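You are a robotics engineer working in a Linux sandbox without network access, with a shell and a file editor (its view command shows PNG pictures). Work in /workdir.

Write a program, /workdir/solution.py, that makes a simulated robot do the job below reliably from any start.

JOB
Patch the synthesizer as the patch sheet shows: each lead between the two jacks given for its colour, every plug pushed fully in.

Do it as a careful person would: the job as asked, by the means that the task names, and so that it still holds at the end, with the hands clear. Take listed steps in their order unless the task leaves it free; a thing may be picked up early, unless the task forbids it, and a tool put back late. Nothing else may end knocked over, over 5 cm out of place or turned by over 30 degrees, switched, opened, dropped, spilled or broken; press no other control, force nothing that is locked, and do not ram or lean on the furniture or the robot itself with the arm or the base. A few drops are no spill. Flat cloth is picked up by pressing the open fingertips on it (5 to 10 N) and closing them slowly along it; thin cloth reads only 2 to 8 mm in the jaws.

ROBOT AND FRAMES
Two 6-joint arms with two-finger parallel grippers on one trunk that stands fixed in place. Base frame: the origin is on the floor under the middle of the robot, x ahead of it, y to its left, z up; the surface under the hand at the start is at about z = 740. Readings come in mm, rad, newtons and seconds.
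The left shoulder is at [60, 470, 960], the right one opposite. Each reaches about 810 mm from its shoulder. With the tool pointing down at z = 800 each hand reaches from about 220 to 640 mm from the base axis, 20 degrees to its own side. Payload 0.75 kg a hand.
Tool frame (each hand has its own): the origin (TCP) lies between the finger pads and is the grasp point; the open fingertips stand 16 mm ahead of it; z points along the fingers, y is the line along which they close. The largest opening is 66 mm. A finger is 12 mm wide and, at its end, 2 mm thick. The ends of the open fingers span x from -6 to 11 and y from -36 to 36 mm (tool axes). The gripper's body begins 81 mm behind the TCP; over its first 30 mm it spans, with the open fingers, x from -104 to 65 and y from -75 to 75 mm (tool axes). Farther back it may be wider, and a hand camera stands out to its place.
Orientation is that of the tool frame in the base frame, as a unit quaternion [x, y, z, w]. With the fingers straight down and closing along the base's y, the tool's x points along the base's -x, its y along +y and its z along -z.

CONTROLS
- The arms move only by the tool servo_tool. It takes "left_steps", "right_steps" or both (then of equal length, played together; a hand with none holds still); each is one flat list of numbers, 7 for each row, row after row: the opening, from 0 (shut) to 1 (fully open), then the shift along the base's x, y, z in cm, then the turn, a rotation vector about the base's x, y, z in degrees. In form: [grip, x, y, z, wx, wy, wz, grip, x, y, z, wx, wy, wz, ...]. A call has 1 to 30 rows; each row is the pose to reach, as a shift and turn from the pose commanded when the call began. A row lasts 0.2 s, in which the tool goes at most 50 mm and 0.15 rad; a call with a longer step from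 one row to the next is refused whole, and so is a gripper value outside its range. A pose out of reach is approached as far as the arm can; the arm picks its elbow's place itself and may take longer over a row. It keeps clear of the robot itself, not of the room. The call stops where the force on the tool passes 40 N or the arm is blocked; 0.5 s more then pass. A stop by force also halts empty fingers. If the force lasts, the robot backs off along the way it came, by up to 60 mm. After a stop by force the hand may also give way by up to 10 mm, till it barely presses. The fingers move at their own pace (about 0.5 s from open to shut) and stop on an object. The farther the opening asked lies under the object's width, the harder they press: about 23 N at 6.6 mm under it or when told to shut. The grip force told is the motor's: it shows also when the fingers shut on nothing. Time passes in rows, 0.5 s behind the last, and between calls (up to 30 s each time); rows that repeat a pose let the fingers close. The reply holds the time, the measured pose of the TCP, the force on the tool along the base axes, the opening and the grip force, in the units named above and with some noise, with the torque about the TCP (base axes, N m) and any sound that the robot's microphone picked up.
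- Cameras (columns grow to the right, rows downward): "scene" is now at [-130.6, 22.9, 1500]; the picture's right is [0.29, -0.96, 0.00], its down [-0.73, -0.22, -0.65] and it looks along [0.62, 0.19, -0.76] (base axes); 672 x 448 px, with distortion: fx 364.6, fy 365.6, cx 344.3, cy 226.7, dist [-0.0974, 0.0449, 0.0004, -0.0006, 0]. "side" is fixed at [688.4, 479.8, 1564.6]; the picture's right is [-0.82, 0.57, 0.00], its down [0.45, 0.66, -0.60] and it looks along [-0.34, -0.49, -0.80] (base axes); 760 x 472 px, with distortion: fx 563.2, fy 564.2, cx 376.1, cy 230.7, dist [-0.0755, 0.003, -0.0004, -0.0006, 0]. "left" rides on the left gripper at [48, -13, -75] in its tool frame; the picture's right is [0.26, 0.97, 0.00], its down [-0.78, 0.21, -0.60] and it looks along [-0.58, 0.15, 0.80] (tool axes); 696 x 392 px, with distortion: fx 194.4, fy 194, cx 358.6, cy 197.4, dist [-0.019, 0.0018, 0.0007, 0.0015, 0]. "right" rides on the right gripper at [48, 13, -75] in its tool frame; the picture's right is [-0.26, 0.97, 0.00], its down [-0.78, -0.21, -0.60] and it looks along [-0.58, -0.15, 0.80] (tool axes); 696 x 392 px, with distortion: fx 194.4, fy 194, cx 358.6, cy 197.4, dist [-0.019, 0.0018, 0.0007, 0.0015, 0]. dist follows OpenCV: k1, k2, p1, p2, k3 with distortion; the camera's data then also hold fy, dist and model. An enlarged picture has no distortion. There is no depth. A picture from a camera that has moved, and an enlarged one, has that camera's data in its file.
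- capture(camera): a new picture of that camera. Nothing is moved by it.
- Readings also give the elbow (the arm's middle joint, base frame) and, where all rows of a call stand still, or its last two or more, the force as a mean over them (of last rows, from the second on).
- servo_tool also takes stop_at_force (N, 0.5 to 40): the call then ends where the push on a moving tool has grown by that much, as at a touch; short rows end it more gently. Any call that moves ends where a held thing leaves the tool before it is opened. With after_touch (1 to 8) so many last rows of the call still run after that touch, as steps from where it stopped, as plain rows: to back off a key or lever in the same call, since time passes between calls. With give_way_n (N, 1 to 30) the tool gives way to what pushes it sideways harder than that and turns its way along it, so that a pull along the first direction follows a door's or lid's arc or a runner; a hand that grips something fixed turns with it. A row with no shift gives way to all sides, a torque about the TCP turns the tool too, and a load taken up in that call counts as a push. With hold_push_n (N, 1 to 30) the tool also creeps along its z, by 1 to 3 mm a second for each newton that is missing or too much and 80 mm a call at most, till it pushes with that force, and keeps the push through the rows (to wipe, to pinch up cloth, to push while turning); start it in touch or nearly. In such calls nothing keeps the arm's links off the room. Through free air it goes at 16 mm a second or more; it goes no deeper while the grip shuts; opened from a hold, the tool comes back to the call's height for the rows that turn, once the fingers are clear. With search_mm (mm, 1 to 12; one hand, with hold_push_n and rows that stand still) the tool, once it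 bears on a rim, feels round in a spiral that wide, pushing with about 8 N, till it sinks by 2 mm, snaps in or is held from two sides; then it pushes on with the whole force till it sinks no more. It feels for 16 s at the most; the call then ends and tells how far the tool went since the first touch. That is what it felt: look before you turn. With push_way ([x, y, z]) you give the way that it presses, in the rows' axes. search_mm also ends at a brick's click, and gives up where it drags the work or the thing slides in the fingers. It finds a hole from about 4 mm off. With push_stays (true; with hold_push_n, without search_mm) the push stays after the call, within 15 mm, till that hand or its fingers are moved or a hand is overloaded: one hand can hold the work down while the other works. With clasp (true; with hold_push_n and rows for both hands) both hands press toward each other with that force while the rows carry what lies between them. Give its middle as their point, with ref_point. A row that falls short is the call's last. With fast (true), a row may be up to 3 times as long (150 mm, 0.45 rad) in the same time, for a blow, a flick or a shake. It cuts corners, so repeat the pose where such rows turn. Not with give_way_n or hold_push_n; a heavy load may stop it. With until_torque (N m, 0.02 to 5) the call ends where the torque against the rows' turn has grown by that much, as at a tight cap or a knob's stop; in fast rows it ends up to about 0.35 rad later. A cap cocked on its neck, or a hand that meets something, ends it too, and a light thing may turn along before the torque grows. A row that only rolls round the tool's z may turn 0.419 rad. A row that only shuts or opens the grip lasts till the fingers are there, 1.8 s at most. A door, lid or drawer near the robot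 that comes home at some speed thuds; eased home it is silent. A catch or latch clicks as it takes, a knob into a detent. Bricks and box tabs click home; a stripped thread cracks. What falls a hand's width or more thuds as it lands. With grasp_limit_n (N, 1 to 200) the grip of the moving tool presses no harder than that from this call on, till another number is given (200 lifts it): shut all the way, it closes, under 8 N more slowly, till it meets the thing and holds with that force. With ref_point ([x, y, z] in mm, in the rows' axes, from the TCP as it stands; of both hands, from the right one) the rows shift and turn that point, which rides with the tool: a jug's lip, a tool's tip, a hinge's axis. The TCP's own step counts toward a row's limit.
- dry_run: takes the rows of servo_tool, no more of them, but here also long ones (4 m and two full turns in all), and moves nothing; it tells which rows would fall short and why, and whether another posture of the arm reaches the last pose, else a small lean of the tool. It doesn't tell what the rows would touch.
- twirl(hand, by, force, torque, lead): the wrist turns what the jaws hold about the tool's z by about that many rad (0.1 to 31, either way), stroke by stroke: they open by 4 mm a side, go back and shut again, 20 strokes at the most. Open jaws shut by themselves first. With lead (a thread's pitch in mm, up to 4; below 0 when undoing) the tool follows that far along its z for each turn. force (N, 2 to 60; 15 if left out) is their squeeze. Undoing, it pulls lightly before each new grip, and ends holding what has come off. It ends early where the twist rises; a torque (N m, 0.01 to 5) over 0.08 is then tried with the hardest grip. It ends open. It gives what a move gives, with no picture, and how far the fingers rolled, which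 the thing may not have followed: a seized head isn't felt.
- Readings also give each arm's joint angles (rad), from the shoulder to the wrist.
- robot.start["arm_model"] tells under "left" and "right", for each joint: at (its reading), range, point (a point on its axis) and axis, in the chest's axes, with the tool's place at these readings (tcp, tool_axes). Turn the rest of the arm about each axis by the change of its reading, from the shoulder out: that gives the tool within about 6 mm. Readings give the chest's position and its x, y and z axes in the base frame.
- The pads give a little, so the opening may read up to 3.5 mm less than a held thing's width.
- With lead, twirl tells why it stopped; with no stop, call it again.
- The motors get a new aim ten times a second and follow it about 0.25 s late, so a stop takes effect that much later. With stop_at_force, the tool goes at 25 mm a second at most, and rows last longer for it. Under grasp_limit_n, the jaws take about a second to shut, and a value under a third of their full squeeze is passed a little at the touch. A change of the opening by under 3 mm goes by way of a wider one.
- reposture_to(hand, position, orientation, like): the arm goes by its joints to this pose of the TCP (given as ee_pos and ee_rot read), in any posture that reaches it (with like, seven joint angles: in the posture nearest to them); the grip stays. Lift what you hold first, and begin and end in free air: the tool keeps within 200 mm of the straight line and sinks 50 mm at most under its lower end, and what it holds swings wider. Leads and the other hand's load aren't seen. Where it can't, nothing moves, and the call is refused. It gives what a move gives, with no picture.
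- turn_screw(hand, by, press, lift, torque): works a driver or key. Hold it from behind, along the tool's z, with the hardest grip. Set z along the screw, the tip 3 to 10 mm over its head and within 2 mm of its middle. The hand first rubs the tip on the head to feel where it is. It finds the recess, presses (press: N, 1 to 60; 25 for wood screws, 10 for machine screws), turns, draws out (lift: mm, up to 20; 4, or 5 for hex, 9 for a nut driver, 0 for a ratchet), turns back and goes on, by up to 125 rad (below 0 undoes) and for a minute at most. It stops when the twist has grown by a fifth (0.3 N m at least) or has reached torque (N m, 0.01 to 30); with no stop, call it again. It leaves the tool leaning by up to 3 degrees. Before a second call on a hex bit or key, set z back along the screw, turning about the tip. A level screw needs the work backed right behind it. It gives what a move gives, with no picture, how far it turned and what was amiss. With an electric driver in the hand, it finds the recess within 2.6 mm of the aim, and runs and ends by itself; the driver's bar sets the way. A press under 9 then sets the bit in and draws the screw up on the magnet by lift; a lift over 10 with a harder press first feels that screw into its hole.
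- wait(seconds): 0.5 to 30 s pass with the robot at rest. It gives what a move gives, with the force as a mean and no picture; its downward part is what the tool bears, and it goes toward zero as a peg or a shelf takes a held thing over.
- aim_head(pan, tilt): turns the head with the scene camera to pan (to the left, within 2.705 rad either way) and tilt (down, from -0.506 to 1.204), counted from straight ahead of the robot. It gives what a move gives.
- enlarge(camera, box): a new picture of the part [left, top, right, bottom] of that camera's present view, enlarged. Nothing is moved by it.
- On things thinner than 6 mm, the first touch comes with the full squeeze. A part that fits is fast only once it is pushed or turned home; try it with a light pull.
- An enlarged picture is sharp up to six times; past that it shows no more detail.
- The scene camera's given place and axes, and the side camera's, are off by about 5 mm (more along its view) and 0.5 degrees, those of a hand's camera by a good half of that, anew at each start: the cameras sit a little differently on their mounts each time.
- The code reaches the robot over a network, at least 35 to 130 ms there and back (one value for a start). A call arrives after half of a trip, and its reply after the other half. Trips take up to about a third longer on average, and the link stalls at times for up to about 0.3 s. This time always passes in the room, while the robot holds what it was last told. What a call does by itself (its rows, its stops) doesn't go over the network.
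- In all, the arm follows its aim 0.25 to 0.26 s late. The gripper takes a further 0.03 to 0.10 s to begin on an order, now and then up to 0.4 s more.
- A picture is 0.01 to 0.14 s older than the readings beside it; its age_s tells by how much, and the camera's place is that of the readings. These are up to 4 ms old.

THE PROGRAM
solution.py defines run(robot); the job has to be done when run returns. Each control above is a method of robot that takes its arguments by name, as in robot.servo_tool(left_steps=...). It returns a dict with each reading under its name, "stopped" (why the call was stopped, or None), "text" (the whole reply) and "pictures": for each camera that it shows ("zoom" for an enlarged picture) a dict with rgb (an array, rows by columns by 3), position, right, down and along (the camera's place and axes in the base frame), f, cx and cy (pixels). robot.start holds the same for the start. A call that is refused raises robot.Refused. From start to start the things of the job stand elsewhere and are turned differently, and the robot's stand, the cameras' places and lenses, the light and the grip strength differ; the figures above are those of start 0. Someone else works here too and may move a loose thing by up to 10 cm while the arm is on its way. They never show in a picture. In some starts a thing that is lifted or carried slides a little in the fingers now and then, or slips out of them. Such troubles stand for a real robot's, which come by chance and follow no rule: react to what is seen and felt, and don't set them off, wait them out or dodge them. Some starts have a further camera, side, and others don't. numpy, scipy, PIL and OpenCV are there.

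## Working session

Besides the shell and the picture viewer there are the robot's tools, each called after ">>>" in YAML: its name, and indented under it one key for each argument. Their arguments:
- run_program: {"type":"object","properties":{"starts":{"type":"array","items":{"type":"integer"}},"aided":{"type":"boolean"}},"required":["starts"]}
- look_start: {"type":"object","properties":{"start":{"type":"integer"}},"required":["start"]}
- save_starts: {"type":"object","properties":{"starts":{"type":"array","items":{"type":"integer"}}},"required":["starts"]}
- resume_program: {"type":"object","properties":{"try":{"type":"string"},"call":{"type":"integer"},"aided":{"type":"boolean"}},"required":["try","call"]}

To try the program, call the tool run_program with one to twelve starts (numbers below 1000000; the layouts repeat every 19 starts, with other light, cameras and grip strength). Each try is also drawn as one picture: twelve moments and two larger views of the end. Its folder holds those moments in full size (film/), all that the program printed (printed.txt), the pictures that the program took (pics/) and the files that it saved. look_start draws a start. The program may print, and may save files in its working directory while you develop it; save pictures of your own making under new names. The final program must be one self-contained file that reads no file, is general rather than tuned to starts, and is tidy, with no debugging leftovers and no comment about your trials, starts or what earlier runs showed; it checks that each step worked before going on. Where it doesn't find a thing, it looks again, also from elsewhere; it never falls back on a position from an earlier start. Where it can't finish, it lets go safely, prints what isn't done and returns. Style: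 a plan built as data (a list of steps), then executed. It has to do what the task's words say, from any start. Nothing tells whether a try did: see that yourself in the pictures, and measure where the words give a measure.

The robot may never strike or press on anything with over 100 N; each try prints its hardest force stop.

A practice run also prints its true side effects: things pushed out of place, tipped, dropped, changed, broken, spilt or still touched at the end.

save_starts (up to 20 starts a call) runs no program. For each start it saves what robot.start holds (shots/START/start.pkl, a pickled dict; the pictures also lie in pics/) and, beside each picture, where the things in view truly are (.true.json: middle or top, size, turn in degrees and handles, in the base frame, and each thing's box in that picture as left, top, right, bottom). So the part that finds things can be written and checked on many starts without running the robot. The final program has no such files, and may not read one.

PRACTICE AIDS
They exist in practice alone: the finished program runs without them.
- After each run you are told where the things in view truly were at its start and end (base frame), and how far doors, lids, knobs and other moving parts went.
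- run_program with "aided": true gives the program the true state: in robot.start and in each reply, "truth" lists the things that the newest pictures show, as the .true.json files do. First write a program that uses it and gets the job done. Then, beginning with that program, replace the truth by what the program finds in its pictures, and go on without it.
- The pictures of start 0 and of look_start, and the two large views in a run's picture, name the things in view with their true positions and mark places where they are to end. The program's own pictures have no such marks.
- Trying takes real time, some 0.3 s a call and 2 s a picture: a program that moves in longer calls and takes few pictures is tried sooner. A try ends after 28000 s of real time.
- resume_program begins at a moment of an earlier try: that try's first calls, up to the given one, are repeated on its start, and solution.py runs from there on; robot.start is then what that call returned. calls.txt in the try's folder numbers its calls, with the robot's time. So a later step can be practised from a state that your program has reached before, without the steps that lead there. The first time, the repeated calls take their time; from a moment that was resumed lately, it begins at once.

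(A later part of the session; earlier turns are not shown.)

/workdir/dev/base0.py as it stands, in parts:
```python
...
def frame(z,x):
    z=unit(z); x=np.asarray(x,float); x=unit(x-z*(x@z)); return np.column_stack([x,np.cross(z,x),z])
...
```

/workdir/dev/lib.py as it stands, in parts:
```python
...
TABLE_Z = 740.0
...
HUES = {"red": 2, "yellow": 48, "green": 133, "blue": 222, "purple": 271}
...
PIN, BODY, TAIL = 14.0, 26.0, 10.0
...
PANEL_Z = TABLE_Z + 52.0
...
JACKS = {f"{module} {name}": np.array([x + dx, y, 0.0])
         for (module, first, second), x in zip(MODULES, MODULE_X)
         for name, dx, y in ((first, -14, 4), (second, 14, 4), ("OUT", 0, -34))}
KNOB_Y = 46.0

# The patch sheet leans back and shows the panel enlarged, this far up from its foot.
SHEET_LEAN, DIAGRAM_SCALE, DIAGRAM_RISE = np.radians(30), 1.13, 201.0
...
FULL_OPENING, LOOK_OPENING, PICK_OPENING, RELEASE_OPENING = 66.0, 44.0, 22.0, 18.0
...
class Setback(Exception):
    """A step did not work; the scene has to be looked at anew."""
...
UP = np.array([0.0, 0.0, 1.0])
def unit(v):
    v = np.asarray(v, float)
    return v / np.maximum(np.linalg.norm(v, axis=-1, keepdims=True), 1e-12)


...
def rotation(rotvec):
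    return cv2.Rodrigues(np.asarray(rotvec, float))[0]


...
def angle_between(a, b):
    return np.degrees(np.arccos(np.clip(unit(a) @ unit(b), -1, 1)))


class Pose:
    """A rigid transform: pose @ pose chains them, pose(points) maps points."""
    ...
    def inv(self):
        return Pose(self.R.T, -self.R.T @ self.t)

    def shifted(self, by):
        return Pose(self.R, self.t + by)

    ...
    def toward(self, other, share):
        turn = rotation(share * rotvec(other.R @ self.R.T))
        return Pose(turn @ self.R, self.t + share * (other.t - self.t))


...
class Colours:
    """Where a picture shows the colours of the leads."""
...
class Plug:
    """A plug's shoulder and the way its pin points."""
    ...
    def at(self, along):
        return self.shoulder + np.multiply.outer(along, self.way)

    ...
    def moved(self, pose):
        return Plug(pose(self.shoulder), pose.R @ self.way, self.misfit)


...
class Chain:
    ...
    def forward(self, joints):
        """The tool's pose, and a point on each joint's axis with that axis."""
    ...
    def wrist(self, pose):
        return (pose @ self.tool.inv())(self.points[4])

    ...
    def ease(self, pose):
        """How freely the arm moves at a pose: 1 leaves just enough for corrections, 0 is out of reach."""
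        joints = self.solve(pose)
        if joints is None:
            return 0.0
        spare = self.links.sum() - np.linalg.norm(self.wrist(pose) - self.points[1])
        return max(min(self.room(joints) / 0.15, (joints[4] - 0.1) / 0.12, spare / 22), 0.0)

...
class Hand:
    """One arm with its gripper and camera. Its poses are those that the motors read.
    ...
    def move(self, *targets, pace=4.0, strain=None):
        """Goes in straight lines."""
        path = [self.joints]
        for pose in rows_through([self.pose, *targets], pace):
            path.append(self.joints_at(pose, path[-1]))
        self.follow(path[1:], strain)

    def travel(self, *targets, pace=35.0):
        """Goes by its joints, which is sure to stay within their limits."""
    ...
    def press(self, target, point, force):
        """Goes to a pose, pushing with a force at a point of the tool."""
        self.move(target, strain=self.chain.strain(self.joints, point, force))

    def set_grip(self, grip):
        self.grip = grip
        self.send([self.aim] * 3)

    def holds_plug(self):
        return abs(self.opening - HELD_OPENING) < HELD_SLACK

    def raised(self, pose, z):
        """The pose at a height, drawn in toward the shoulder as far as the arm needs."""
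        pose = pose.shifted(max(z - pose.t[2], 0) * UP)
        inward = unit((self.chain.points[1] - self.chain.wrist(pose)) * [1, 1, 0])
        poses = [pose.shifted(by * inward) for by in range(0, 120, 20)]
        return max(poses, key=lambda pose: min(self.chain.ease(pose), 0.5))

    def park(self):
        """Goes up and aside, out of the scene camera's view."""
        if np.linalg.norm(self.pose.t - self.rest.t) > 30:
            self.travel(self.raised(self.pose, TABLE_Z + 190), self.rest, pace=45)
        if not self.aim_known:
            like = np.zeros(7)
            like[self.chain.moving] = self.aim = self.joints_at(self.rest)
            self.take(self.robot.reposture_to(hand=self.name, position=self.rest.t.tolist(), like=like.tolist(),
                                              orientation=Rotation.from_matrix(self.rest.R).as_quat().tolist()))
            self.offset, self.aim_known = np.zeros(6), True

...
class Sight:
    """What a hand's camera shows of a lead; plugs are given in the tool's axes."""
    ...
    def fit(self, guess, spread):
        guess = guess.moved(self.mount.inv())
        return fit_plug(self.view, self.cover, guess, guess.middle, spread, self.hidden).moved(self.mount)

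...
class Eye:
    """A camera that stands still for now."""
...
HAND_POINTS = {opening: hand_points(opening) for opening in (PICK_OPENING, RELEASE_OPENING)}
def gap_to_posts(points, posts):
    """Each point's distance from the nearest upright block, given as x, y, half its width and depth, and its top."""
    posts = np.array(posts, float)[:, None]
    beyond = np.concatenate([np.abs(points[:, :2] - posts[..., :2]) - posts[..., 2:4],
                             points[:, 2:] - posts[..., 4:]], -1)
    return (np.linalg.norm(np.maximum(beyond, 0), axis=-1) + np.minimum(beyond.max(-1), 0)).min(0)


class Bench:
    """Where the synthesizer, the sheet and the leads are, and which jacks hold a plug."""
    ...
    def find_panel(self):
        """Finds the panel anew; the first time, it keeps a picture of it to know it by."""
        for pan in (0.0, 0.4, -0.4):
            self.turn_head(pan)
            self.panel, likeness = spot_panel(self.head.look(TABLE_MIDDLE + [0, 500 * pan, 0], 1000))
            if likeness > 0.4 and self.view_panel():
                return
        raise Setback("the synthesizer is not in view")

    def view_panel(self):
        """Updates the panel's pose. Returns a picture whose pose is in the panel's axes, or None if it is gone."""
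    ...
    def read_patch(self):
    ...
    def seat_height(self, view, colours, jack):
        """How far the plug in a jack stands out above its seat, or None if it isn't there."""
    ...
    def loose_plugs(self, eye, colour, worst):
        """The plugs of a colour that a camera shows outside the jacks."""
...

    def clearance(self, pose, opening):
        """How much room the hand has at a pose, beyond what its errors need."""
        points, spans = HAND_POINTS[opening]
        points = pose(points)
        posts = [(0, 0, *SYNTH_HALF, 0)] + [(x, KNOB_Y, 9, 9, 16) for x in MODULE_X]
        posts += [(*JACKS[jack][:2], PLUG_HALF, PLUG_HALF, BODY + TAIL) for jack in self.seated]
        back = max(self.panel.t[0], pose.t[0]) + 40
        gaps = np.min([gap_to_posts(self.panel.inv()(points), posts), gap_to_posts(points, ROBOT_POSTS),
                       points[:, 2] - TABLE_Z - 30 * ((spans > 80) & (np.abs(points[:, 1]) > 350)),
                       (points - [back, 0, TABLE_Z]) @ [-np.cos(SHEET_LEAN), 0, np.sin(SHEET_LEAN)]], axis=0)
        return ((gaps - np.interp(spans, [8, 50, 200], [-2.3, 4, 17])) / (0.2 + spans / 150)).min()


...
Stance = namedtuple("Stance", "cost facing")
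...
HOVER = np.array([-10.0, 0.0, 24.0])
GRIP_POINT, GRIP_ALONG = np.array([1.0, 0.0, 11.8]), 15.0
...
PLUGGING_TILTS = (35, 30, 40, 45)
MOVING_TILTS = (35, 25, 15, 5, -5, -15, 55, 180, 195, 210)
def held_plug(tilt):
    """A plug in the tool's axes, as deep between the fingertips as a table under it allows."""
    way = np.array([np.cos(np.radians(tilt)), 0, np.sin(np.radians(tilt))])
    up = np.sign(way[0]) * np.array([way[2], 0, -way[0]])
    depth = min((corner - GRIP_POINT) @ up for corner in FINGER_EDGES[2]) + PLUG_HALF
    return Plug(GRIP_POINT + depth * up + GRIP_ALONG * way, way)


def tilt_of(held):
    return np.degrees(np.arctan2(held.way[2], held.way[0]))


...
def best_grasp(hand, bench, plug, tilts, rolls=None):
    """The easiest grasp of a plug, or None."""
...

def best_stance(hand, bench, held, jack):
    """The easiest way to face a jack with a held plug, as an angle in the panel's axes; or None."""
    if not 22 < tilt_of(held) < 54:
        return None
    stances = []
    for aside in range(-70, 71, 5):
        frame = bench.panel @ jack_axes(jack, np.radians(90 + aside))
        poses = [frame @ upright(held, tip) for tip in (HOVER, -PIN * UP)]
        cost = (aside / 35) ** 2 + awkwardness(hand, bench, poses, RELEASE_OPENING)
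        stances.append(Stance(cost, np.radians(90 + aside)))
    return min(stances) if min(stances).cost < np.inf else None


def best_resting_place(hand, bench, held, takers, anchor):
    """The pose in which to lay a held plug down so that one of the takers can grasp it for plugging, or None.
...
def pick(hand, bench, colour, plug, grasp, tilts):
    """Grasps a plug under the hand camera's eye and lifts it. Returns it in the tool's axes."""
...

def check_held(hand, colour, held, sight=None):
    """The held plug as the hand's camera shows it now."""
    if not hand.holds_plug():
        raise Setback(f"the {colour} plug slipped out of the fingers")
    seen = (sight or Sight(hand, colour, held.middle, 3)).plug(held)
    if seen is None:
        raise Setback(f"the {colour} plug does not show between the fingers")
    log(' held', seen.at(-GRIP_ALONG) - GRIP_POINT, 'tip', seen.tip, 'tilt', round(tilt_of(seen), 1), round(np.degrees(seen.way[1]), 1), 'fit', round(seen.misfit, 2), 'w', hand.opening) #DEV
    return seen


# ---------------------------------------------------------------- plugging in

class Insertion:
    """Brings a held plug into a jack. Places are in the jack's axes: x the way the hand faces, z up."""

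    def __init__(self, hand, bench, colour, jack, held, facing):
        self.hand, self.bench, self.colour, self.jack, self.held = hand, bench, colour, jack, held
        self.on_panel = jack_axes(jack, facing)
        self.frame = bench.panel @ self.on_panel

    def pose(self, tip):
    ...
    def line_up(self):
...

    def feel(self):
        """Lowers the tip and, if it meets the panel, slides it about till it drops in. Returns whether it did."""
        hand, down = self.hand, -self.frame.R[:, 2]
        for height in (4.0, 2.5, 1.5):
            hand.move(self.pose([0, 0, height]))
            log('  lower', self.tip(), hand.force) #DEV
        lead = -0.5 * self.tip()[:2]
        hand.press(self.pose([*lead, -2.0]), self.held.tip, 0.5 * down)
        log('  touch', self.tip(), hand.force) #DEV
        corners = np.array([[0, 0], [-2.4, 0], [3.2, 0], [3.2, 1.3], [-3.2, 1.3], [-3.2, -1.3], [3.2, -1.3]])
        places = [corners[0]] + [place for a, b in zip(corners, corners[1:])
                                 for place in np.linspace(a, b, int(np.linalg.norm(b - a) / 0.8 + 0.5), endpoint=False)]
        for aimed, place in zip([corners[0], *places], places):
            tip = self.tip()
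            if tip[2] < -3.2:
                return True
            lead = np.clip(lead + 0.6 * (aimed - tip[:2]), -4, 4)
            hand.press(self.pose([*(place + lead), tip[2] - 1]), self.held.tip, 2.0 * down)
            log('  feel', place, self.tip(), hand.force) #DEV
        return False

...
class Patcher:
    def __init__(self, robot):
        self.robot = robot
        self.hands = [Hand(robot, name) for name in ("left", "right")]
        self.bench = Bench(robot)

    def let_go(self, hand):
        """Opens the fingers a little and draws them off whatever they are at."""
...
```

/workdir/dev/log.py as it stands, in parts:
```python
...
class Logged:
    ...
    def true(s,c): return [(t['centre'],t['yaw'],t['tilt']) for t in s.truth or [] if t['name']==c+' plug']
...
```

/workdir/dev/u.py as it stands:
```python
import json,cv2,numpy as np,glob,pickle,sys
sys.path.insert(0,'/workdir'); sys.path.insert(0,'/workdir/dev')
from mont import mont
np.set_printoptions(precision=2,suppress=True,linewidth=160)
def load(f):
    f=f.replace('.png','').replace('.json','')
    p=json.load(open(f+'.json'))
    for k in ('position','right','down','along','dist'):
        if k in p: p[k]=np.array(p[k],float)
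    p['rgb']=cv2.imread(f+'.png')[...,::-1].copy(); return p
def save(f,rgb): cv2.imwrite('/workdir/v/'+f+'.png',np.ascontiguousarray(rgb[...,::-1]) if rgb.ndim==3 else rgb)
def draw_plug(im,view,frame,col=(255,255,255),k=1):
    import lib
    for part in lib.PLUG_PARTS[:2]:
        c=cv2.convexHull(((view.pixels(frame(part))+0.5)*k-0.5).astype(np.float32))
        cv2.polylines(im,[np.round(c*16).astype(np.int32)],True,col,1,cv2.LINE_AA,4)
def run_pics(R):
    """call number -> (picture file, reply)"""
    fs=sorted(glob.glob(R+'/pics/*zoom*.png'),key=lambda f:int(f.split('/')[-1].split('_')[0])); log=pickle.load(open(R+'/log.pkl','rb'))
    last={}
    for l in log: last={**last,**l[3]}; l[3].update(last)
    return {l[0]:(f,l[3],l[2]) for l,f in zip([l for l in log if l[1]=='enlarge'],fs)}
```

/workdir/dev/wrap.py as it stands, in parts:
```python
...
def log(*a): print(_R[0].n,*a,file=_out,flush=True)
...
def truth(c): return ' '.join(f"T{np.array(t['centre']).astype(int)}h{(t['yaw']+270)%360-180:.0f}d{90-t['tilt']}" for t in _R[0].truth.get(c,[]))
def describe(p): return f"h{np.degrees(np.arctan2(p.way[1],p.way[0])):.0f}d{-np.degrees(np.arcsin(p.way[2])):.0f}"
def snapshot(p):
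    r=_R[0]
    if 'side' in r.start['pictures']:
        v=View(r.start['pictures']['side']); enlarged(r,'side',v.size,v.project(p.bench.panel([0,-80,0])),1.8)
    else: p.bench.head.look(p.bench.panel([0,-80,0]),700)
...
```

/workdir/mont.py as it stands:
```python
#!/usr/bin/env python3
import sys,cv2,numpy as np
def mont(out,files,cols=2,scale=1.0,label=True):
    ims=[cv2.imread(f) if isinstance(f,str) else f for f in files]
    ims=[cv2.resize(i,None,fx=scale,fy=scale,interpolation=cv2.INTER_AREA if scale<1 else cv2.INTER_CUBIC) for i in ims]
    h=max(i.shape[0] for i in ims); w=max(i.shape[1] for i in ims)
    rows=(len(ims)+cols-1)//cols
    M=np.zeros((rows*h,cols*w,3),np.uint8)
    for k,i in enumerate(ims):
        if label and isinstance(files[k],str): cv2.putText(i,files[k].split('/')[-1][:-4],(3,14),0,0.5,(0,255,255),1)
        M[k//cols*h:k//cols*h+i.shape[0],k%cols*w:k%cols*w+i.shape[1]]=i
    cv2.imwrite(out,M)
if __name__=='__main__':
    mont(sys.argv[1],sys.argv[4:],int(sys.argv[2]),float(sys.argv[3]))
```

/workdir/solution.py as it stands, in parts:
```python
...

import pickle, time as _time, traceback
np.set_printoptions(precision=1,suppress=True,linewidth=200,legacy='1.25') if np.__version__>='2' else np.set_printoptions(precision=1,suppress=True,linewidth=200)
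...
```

View /workdir/v/t20.png

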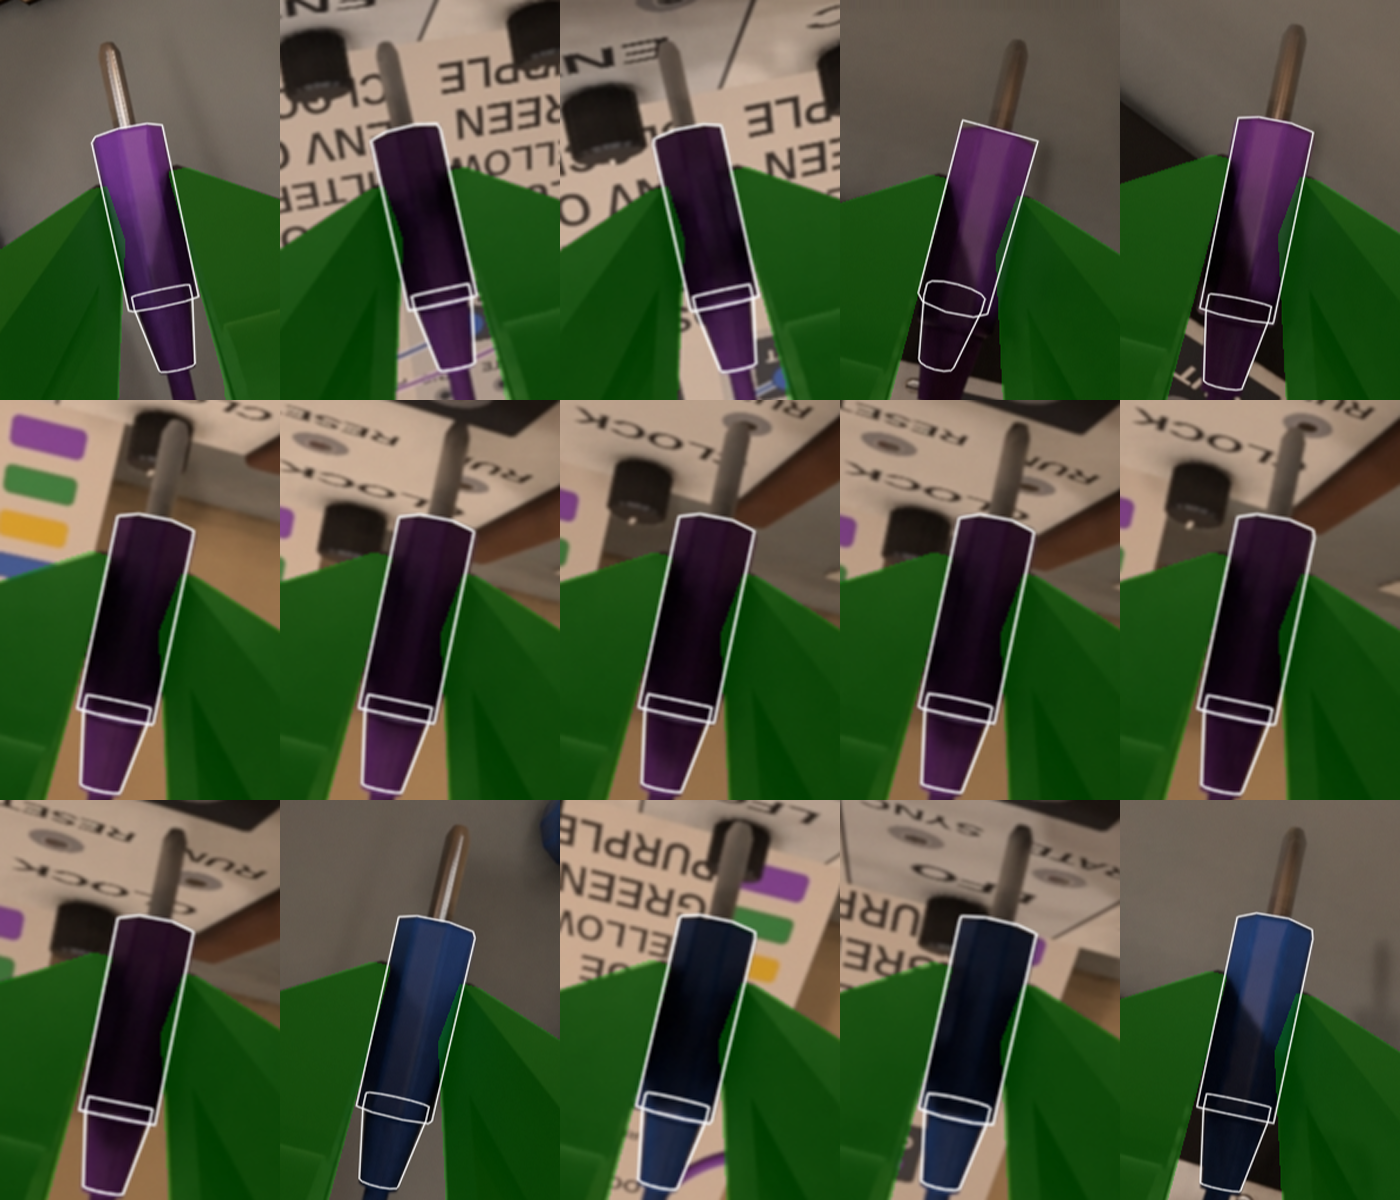

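```bash
cd /workdir && python3 - <<'P'
import re
def sub(f,a,b,n=1):
    s=open(f).read(); assert s.count(a)>=1,(f,a); open(f,'w').write(s.replace(a,b))

# hand
sub('src/50_hand.py','''        """The pose at a height, drawn in toward the shoulder as far as the arm needs."""
        pose = pose.shifted(max(z - pose.t[2], 0) * UP)
        inward = unit((self.chain.points[1] - self.chain.wrist(pose)) * [1, 1, 0])
        poses = [pose.shifted(by * inward) for by in range(0, 120, 20)]
        return max(poses, key=lambda pose: min(self.chain.ease(pose), 0.5))
''','''        """The pose at least at a height, drawn in and turned toward the resting pose as far as the arm needs."""
        pose = pose.shifted(max(z - pose.t[2], 0) * UP)
        inward = unit((self.chain.points[1] - self.chain.wrist(pose)) * [1, 1, 0])
        for drawn, turned in sorted(product(range(8), repeat=2), key=sum):
            easier = pose.toward(Pose(self.rest.R, pose.t), turned / 12).shifted(20 * drawn * inward)
            if self.chain.ease(easier) > 0.5:
                break
        return easier

    def at_rest(self):
        return np.linalg.norm(self.pose.t - self.rest.t) < 30
''')
sub('src/50_hand.py','''        if np.linalg.norm(self.pose.t - self.rest.t) > 30:
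            self.travel''','''        if not self.at_rest():
            self.travel''')
sub('src/50_hand.py','def raised(self, pose, z):','def raised(self, pose, z=0.0):')

# bench
sub('src/55_bench.py','''    def clearance(self, pose, opening):''','''    def tangle(self, pose, plugged):
        """A cost for the hand's body coming near the cables that arch between these jacks."""
        points, spans = HAND_POINTS[RELEASE_OPENING]
        posts = [(*place[:2], 0, 0, ARCH_HEIGHT) for a, b in product(plugged, repeat=2) if plugged[a] == plugged[b]
                 for place in np.linspace(JACKS[a], (JACKS[a] + JACKS[b]) / 2, 6)]
        gap = gap_to_posts((self.panel.inv() @ pose)(points[spans > 90]), posts).min()
        return (max(45 - gap, 0) / 15) ** 2

    def clearance(self, pose, opening):''')
sub('src/00_head.py','KNOB_Y = 46.0\n','KNOB_Y = 46.0\nARCH_HEIGHT = 100.0\n')
sub('src/60_grasp.py','def best_stance(hand, bench, held, jack):','def best_stance(hand, bench, held, colour, jack):')
sub('src/60_grasp.py','''        stances.append(Stance(cost''','''        if cost < np.inf:
            cost += bench.tangle(poses[-1], {**bench.seated, jack: colour})
        stances.append(Stance(cost''')

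s=open('src/65_pick.py').read()
s=s[:s.index('def check_held')]+'''def check_held(hand, colour, held, sight=None):
    """The held plug, as known so far and as the hand's camera shows it now."""
    if not hand.holds_plug():
        raise Setback(f"the {colour} plug slipped out of the fingers")
    sight = sight or Sight(hand, colour, held.middle, 3)
    seen, unmoved = sight.plug(held), sight.fit(held, [0.01, 0.3, 0.3, 0.3, 0.01])
    if seen is None:
        log(' held unseen', round(unmoved.misfit, 2)) #DEV
        return held
    log(' held', seen.at(-GRIP_ALONG) - GRIP_POINT, 'tip', seen.tip, 'tilt', round(tilt_of(seen), 1), round(np.degrees(seen.way[1]), 1), 'fit', round(seen.misfit, 2), round(unmoved.misfit, 2), 'w', hand.opening) #DEV
    if seen.misfit < 0.6 * unmoved.misfit:
        return seen
    if angle_between(seen.way, held.way) > 8:
        return unmoved
    return Plug(0.6 * unmoved.shoulder + 0.4 * seen.shoulder, 0.6 * unmoved.way + 0.4 * seen.way)
'''
open('src/65_pick.py','w').write(s)

s=open('src/70_insert.py').read()
s=s[:s.index('    def feel(self):')]+'''    def press(self, tip, force):
        self.hand.press(self.pose(tip), self.held.tip, -force * self.frame.R[:, 2])
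        log('  press', np.array(tip), force, '->', self.tip(), self.hand.force, self.hand.heard) #DEV
        if not self.hand.holds_plug():
            raise Setback(f"the {self.colour} plug slipped out of the fingers")

    def sinks(self):
        """Whether the pin goes on down where it is."""
        tip = self.tip()
        self.press([*tip[:2], -8], 2)
        return self.tip()[2] < max(min(tip[2] - 1.2, -3), -5)

    def stroke(self, start, end, aside):
        """Sets the tip on the panel and slides it forward. Returns whether it dropped into the jack."""
        place = np.array([start, aside])
        for height in (3.0, 2.0):
            self.hand.move(self.pose([*place, height]))
            log('  lower', self.tip(), self.hand.force) #DEV
        self.press([*(1.5 * place - 0.5 * self.tip()[:2]), -2], 0.5)
        level, stride = 0.0, 1.5
        for _ in range(9):
            tip = self.tip()
            if tip[2] < level - 1.1:
                if self.sinks():
                    return True
                level = self.tip()[2]
            if tip[0] > end or stride > 4:
                break
            level = min(max(level, tip[2]), 0.6)
            self.press([tip[0] + stride, 1.5 * aside - 0.5 * tip[1], min(tip[2], level) - 0.2], 2.5)
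            stride = 1.5 if self.tip()[0] > tip[0] + 0.5 else stride + 1
        return False

    def push(self):
        """Pushes harder and harder till the plug snaps home. Returns whether it did."""
        hand = self.hand
        hand.heard, middle = "", self.tip()[:2]
        for force in (7, 12, 16, 20, 24, 28):
            self.press([*middle, np.clip(self.tip()[2] - 2, -PIN - 1, -8)], force)
            if "snap" in hand.heard or self.tip()[2] > -4:
                break
        home = "snap" in hand.heard or self.tip()[2] < 1 - PIN
        if home:
            self.press([*middle, self.tip()[2] - 1], 10)
        hand.press(hand.pose, self.held.tip, -UP)
        return home

    def run(self):
        for _ in range(3):
            self.line_up()
            if any(self.stroke(*stroke) for stroke in STROKES) and self.push():
                return
            self.hand.move(self.pose([*self.tip()[:2], 10]), self.pose(HOVER))
        raise Setback(f"the {self.colour} plug does not go into its jack")
'''
s=s.replace('class Insertion:','''# The strokes with which the tip feels for the hole: from and to, the way the hand faces, and how far aside.
STROKES = [(0.5, 4.5, 0.0), (-3.5, 1.5, 0.0), (-2.0, 4.0, 1.1), (-2.0, 4.0, -1.1)]


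class Insertion:''')
open('src/70_insert.py','w').write(s)
P
cat > src/80_job.py <<'P'
# ---------------------------------------------------------------- the job

Choice = namedtuple("Choice", "cost hand plug grasp jack")
Step = namedtuple("Step", "colour jacks ends")


class Patcher:
    def __init__(self, robot):
        self.robot = robot
        self.troubles = (Setback, robot.Refused)
        self.hands = [Hand(robot, name) for name in ("left", "right")]
        self.bench = Bench(robot)

    def let_go(self, hand):
        """Opens the fingers a little, draws them off whatever they are at and parks the hand."""
        for rise in (20, -5, 60):
            try:
                if hand.grip < RELEASE_OPENING:
                    hand.set_grip(RELEASE_OPENING)
                if hand.pose.t[2] < PANEL_Z + ARCH_HEIGHT:
                    back = -hand.pose.R[:, 2]
                    path = [hand.pose.shifted(by * back) for by in (6, 14, 24)] if hand.aim_known else [hand.pose]
                    path.append(path[-1].shifted(90 * back * [1, 1, 0] + rise * UP))
                    hand.travel(*map(hand.raised, path), pace=20)
                hand.park()
                return
            except self.troubles as trouble:
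                print(f"Drawing back: {trouble}")
                log('SETBACK let_go', trouble) #DEV
                snapshot(self) #DEV

    def review(self):
        """Looks at the panel and forgets the plugs that are not home in their jacks."""
        bench = self.bench
        view = bench.view_panel() or bench.find_panel()
        colours = Colours(view.rgb)
        for jack, colour in list(bench.seated.items()):
            height = bench.seat_height(view, colours, jack)
            if height is None or height > 3:
                log('GONE', jack, height) #DEV
                del bench.seated[jack]

    def viewpoints(self):
        """The cameras to look for a plug with, one after the other."""
        yield self.bench.head
        if "side" in self.robot.start["pictures"]:
            yield Eye(self.robot, "side")
        for hand, x in product(self.hands, (self.bench.panel.t[0], 260)):
            lookout = Pose(rotation([0, -0.5, 0]) @ hand.rest.R, [x, 0.35 * hand.rest.t[1], hand.rest.t[2]])
            hand.travel(hand.raised(lookout))
            yield Eye(self.robot, hand.name)
            hand.park()

    def choices(self, step, plugs, stances):
        """The ways to go on with these plugs; without a jack if the plug must first be laid elsewhere."""
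        for hand, (plug, crowding) in product(self.hands, plugs):
            doubt = 30 * crowding + 20 * max(plug.misfit - 0.45, 0) + 4 * sum(
                np.linalg.norm(plug.middle - place) < 15 for place in self.tried)
            grasp = best_grasp(hand, self.bench, plug, PLUGGING_TILTS)
            for jack, stance in stances[hand].items() if grasp else ():
                yield Choice(doubt + grasp.cost + stance.cost, hand, plug, grasp, jack)
            grasp = best_grasp(hand, self.bench, plug, MOVING_TILTS)
            if grasp:
                yield Choice(doubt + grasp.cost + 15, hand, plug, grasp, None)

    def choose(self, step, stances):
        """The best plug, hand and jack to go on with."""
        for worst in (0.62, 0.8):
            for eye in self.viewpoints():
                plugs = self.bench.loose_plugs(eye, step.colour, worst)
                log(' eye', eye.camera, [round(float(p.crowding), 2) for p in plugs], 'truth', truth(step.colour)) #DEV
                choice = min(self.choices(step, plugs, stances), key=lambda choice: choice.cost, default=None)
                if choice:
                    for hand in self.hands:
                        hand.park()
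                    return choice
        raise Setback(f"no {step.colour} plug can be found and grasped")

    def stances(self, hand, step):
        """How the hand would face each open jack of a step, if it can."""
        stances = {jack: best_stance(hand, self.bench, held_plug(35), step.colour, jack)
                   for jack in step.jacks if jack not in self.bench.seated}
        log(' stances', hand.name, {j: (round(s.cost, 1), round(np.degrees(s.facing) - 90)) for j, s in stances.items() if s}) #DEV
        return {jack: stance for jack, stance in stances.items() if stance}

    def hoisted(self, hand):
        """The pose, in front of the synthesizer, at which a lead hangs free from the hand."""
        x = np.clip(hand.pose.t[0], 290, self.bench.panel.t[0] - 140)
        return hand.raised(Pose(hand.pose.R, [x, *hand.pose.t[1:]]), TABLE_Z + 310)

    def lay_down(self, hand, held, takers, anchor):
        pose = best_resting_place(hand, self.bench, held, takers, anchor)
        if pose is None:
            raise Setback("there is no place to lay the plug")
        log(' lay down', pose(held.middle), describe(held.moved(pose))) #DEV
        way = pose.R @ held.way
        path = [hand.raised(pose, TABLE_Z + 90)]
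        if anchor is None:
            path = [self.hoisted(hand), hand.raised(pose.shifted(-150 * way), TABLE_Z + 300), *path]
        hand.travel(hand.raised(hand.pose, PANEL_Z + 70), *path, pace=20)
        hand.move(pose, pace=10)

    def carry(self, insertion, step, anchor):
        """Brings the plug over its jack. A lead's free end is first set down in front of the synthesizer."""
        hand, x = insertion.hand, JACKS[insertion.jack][0]
        hover, near = insertion.pose(HOVER), hand.raised(insertion.pose(HOVER + [-35, 0, 15]))
        if anchor is None:
            between = np.mean([JACKS[jack][0] for jack in step.jacks])
            landing = self.bench.panel([np.clip(between, x - 50, x + 50), -170, 0])
            over = hand.raised(Pose(hover.R, landing), TABLE_Z + 300)
            path = [self.hoisted(hand), over, over, over, hand.raised(over.shifted(-70 * UP))]
        else:
            path = [hand.raised(hand.pose.toward(near, 0.3), near.t[2])]
        hand.travel(*path, near, hover, pace=20)

    def plug_in(self, step):
        """Plugs one more end of a lead in, or lays it where that can be done."""
        bench = self.bench
        stances = {hand: self.stances(hand, step) for hand in self.hands}
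        takers = [hand for hand in self.hands if stances[hand]]
        if not takers:
            raise Setback(f"no hand can get at the jacks of the {step.colour} lead")
        anchor = next((bench.panel(JACKS[jack]) for jack in step.jacks if jack in bench.seated), None)
        _, hand, plug, grasp, jack = self.choose(step, stances)
        log(' choice', hand.name, plug.at(-11), describe(plug), 'tilt', round(tilt_of(grasp.held)), grasp.side, round(grasp.cost, 1), jack) #DEV
        self.tried.append(plug.middle)
        held = pick(hand, bench, step.colour, plug, grasp, PLUGGING_TILTS if jack else MOVING_TILTS)
        stance = jack and best_stance(hand, bench, held, step.colour, jack)
        if stance:
            insertion = Insertion(hand, bench, step.colour, jack, held, stance.facing)
            try:
                self.carry(insertion, step, anchor)
                insertion.run()
                bench.seated[jack] = step.colour
                return
            except self.troubles as trouble:
                print(f"At {jack}: {trouble}")
                log('SETBACK insertion', trouble, truth(step.colour)) #DEV
                snapshot(self) #DEV
                held = insertion.held
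        if hand.holds_plug():
            self.lay_down(hand, held, takers, anchor)

    def done(self, step):
        return sum(jack in self.bench.seated for jack in step.jacks) >= step.ends

    def carry_out(self, step):
        """Tries a step till the panel shows it done."""
        self.tried = []
        for _ in range(5):
            if self.done(step):
                return
            log('STEP', step, clock()) #DEV
            try:
                self.plug_in(step)
            except self.troubles as trouble:
                print(f"The {step.colour} lead: {trouble}")
                log('SETBACK', trouble, truth(step.colour)) #DEV
                snapshot(self) #DEV
            for hand in self.hands:
                self.let_go(hand)
            self.review()


def make_plan(patch):
    """The steps in order: leads by their outputs from left to right, so that no plug bars the way to a later jack."""
    order = sorted(patch, key=lambda colour: min(JACKS[jack][0] for jack in patch[colour]))
    return [Step(colour, patch[colour], ends) for colour in order for ends in (1, 2)]


def run(robot):
    patcher = Patcher(robot)
    plan = []
    try:
        for hand in patcher.hands:
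            hand.park()
        patcher.bench.find_panel()
        plan = make_plan(patcher.bench.read_patch())
        for step in plan * 2:
            patcher.carry_out(step)
    except patcher.troubles as trouble:
        print(f"Giving up: {trouble}")
    patched = [step.colour for step in plan if step.ends == 2 and patcher.done(step)]
    missing = [colour for colour in HUES if colour not in patched]
    print("Not patched: " + ", ".join(missing) if missing else "Every lead is patched.")
P
python3 - <<'P'
def sub(f,a,b,n=1):
    s=open(f).read(); assert s.count(a)>=1,(f,a); open(f,'w').write(s.replace(a,b))
sub('/workdir/src/55_bench.py','''            if likeness > 0.4 and self.view_panel():
                return
''','''            view = self.view_panel() if likeness > 0.4 else None
            if view:
                return view
''')
sub('/workdir/src/80_job.py','''        self.bench = Bench(robot)
''','''        self.bench = Bench(robot)
        self.tried = []
''')
sub('/workdir/dev/wrap.py','def describe(p)','''_T0=_time.time()
def clock(): return f"real {_time.time()-_T0:.0f} robot {[l[3]['time'] for l in _R[0].log if 'time' in l[3]][-1]} at {_time.strftime('%H:%M:%S')}"
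def describe(p)''')
P
cat > build.sh <<'P'
#!/bin/bash
cd /workdir
python3 - "$@" <<'Q'
import sys,glob
parts=[open(f).read().rstrip('\n') for f in sorted(glob.glob('src/*.py'))]
open('dev/lib.py','w').write('\n\n\n'.join(parts)+'\n')
if sys.argv[1:]==['final']:
    open('solution.py','w').write('\n'.join(l for l in '\n\n\n'.join(parts).split('\n') if '#DEV' not in l)+'\n')
elif sys.argv[1:]!=['lib']:
    parts+=[open(f).read().rstrip('\n') for f in sys.argv[1:]]
    open('solution.py','w').write('\n\n\n'.join(parts)+'\n')
Q
P
./build.sh dev/wrap.py && python3 -m pyflakes solution.py 2>&1 | head; python3 -c "import ast;ast.parse(open('/workdir/solution.py').read())"
```

```text
python3.13: No module named pyflakes
```

```bash
cd /workdir && cat > dev/names.py <<'P'
import ast,builtins,sys,symtable,re
src=open('/workdir/solution.py').read()
top=symtable.symtable(src,'s','exec')
defined={s.get_name() for s in top.get_symbols() if s.is_assigned() or s.is_imported() or s.is_namespace()}|set(dir(builtins))
def walk(t):
    for s in t.get_symbols():
        if s.is_global() and s.is_referenced() and s.get_name() not in defined: print('undefined',s.get_name(),'in',t.get_name())
        if t.get_type()=='function' and s.is_local() and not s.is_referenced() and s.get_name() not in('_','self') and not any(s.get_name() in [x.get_name() for x in c.get_symbols()] for c in t.get_children()): print('unused',s.get_name(),'in',t.get_name())
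    for c in t.get_children(): walk(c)
walk(top)
for n in set(re.findall(r'def (\w+)',src))|{d for d in defined if d.isupper()}:
    if len(re.findall(r'\b'+n+r'\b',src))<2 and not n.startswith('__') and n!='run': print('never used',n)
for i,l in enumerate(src.split('\n')):
    if len(l)>120 and '#DEV' not in l and i<src[:src.find('import pickle')].count('\n'): print('long',i+1,len(l))
P
python3 dev/names.py; cat > dev/t21.py <<'P'
from u import *
import lib,time
from lib import *
lib.log=lambda *a:None
class Rb: Refused=KeyError
for S in range(0,19,2):
    start=pickle.load(open(f'shots/{S}/start.pkl','rb')); rb=Rb(); rb.start=start
    p=Patcher(rb)
    T=[t for f in glob.glob(f'shots/{S}/pics/*true.json') for t in (lambda j:j if isinstance(j,list) else j['things'])(json.load(open(f))) if t['name']=='synthesizer' or 'synth' in t['name']][0]
    p.bench.panel=Pose(rotation(np.radians((T['yaw']+45)%90-45-90)*UP),[*T['centre'][:2],PANEL_Z])
    out=[]
    for c,js in [('purple',('ENV GATE','CLOCK OUT')),('blue',('LFO OUT','FILTER CUTOFF')),('red',('OSC OUT','FILTER IN')),('green',('ENV OUT','AMP LEVEL')),('yellow',('FILTER OUT','AMP IN'))]:
        for j in js:
            st=[best_stance(h,p.bench,held_plug(35),c,j) for h in p.hands]
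            out.append('/'.join('-' if s is None else f'{s.cost:.1f}@{np.degrees(s.facing)-90:.0f}' for s in st))
            p.bench.seated[j]=c
    print(S,T['centre'][:2],T['yaw'],' '.join(out))
P
python3 dev/t21.py
```

```text
unused but in leads
unused .0 in genexpr
unused angles in rings
unused .0 in genexpr
unused ahead in slanted_ways
unused scale in panel_grid
unused middle in spot_panel
unused pixel in planes
unused rises in planes
unused lean in planes
unused .0 in genexpr
unused .0 in genexpr
unused opening in hand_points
unused .0 in genexpr
unused .0 in genexpr
unused .0 in genexpr
unused .0 in genexpr
unused .0 in genexpr
unused .0 in genexpr
unused .0 in genexpr
unused frame in best_stance
unused .0 in genexpr
unused .0 in genexpr
unused colour in review
unused step in choices
unused .0 in genexpr
unused .0 in genexpr
unused .0 in genexpr
unused .0 in genexpr
unused patched in run
unused .0 in genexpr
long 232 121
long 1038 121
long 1212 124
long 1256 128Traceback (most recent call last):
  File "/workdir/dev/t21.py", line 9, in <module>
    T=[t for f in glob.glob(f'shots/{S}/pics/*true.json') for t in (lambda j:j if isinstance(j,list) else j['things'])(json.load(open(f))) if t['name']=='synthesizer' or 'synth' in t['name']][0]
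      ~~~~~~~~~~~~~~~~~~~~~~~~~~~~~~~~~~~~~~~~~~~~~~~~~~~~~~~~~~~~~~~~~~~~~~~~~~~~~~~~~~~~~~~~~~~~~~~~~~~~~~~~~~~~~~~~~~~~~~~~~~~~~~~~~~~~~~~~~~~~~~~~~~~~~~~~~~~~~~~~~~~~~~~~~~~~~~~~~~~~~~~~~^^^
IndexError: list index out of range
```

```bash
cd /workdir && sed -i "/print('unused'/d" dev/names.py; ls shots/0 shots/0/pics; f=$(find shots/0 -name '*true.json' | head -1); python3 -c "
import json,sys
j=json.load(open('$f')); print(type(j)); 
for t in (j if isinstance(j,list) else list(j.values())[0])[:60]: print(t['name'],end='; ')
"
```

```text
shots/0:
pics
start.pkl

shots/0/pics:
000_left.json
000_left.png
000_left.true.json
000_right.json
000_right.png
000_right.true.json
000_scene.json
000_scene.png
000_scene.true.json
000_side.json
000_side.png
000_side.true.json
<class 'dict'>Traceback (most recent call last):
  File "<string>", line 4, in <module>
    for t in (j if isinstance(j,list) else list(j.values())[0])[:60]: print(t['name'],end='; ')
             ~~~~~~~~~~~~~~~~~~~~~~~~~~~~~~~~~~~~~~~~~~~~~~~~~~^^^^^
TypeError: 'float' object is not subscriptable
```

```bash
cd /workdir && python3 -c "
import json,sys
j=json.load(open('shots/0/pics/000_side.true.json')); print(j.keys()); 
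for t in j['things']: print(t['name'],end='; ')
print([t for t in j['things'] if 'knob' in t['name']][:2])
"; grep -ln "knob" dev/*.py
```

```text
dict_keys(['time_s', 'things'])
red patch lead; red plug; red plug; blue patch lead; blue plug; blue plug; yellow patch lead; yellow plug; yellow plug; green patch lead; green plug; green plug; purple patch lead; purple plug; purple plug; lfo knob; [{'name': 'lfo knob', 'centre': [542.0, 141.0, 799.0], 'handles': [[542.0, 141.0, 800.0]], 'moves': 'turns', 'axis': [0.0, 0.0, -1.0], 'pivot': [542.0, 141.0, 792.0], 'now': 135.0, 'shut_open': [0.0, 270.0], 'box': [321, 339, 332, 352]}]
```

```bash
cd /workdir && cat > dev/t21.py <<'P'
from u import *
import lib,time
from lib import *
lib.log=lambda *a:None
class Rb: Refused=KeyError
start=pickle.load(open(f'shots/0/start.pkl','rb')); rb=Rb(); rb.start=start
p=Patcher(rb)
for x,y,yaw in product((460,545),(-75,15,105),(-13,13)):
    p.bench.seated={}
    p.bench.panel=Pose(rotation(np.radians(yaw-90)*UP),[x,y,PANEL_Z])
    out=[]
    for c,js in [('purple',('ENV GATE','CLOCK OUT')),('blue',('LFO OUT','FILTER CUTOFF')),('red',('OSC OUT','FILTER IN')),('green',('ENV OUT','AMP LEVEL')),('yellow',('FILTER OUT','AMP IN'))]:
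        for j in js:
            st=[best_stance(h,p.bench,held_plug(35),c,j) for h in p.hands]
            out.append('/'.join('-' if s is None else f'{s.cost:.1f}@{np.degrees(s.facing)-90:.0f}' for s in st))
            p.bench.seated[j]=c
    print(x,y,yaw,' '.join(out))
P
python3 dev/t21.py
```

```text
460 -75 -13 1.2@-20/0.3@5 0.2@0/2.2@25 0.3@-5/0.9@20 17.6@-40/0.2@5 0.5@-10/0.5@10 12.1@-30/1.3@5 1.0@-15/0.3@5 -/0.3@5 3.4@-20/0.2@0 -/2.9@5
460 -75 13 3.1@-30/0.2@0 0.3@-5/0.5@10 0.6@-10/0.3@5 -/0.3@0 1.8@-15/0.2@0 -/1.4@5 8.1@-30/0.2@0 -/1.3@0 -/0.3@-5 -/3.5@5
460 15 -13 0.4@-5/0.8@15 0.2@5/18.6@65 0.2@0/3.1@35 1.8@-5/0.3@5 0.2@0/1.3@25 2.3@5/1.5@5 0.3@-5/0.6@15 9.2@-15/0.3@10 0.6@-10/0.3@5 -/2.9@5
460 15 13 0.8@-15/0.4@5 0.2@0/1.8@25 0.3@-5/0.8@15 10.0@-30/0.3@0 0.5@-10/0.4@5 10.4@-25/1.3@5 1.0@-15/0.3@5 -/0.4@5 3.7@-25/0.2@0 -/3.0@5
460 105 -13 0.2@0/3.1@30 0.6@15/- 0.4@10/- 0.4@0/0.8@15 0.2@5/7.8@45 1.4@5/5.5@10 0.2@0/1.8@35 0.9@5/0.4@10 0.2@-5/0.9@20 3.2@5/3.3@5
460 105 13 0.3@-5/1.3@20 0.3@5/- 0.2@0/5.2@35 1.9@-5/0.5@5 0.2@-5/1.5@25 2.4@0/1.7@5 0.3@-5/0.7@15 9.5@-25/0.4@5 0.6@-10/0.4@5 -/3.0@5
545 -75 -13 4.5@-30/0.6@10 0.4@0/7.5@40 0.5@-5/1.6@30 -/0.3@5 1.0@-10/0.8@15 -/1.4@5 3.1@-20/0.4@5 -/0.3@5 -/0.3@5 -/2.9@5
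545 -75 13 9.1@-60/0.3@0 0.5@-10/0.8@15 1.1@-15/0.5@5 -/0.6@0 4.8@-25/0.3@5 -/1.9@5 -/0.3@0 -/1.2@30 -/0.3@-5 -/3.9@5
545 15 -13 0.7@-10/1.5@25 0.3@5/- 0.3@0/13.0@55 6.5@-15/0.5@10 0.3@-5/2.4@30 5.7@-5/2.0@5 0.5@-10/1.0@20 -/0.3@10 1.0@-15/0.5@10 -/3.0@5
545 15 13 1.6@-25/0.8@10 0.2@-5/7.5@35 0.4@-5/1.6@20 -/0.5@0 0.8@-10/0.8@10 14.6@-40/1.5@5 2.5@-20/0.5@5 -/1.1@5 10.6@-35/0.3@0 -/3.4@5
545 105 -13 0.3@0/8.5@55 0.4@10/- 0.3@10/- 0.7@0/1.4@25 0.2@5/- 1.6@5/- 0.3@0/3.5@40 2.4@0/0.7@15 0.3@-5/1.4@25 4.0@5/4.5@5
545 105 13 0.6@-10/7.5@35 0.2@0/- 0.2@0/- 6.6@-15/1.2@10 0.3@-5/5.8@35 6.1@-5/4.4@5 0.6@-10/1.6@20 16.0@-40/0.7@5 1.2@-15/0.8@10 -/3.5@5
```

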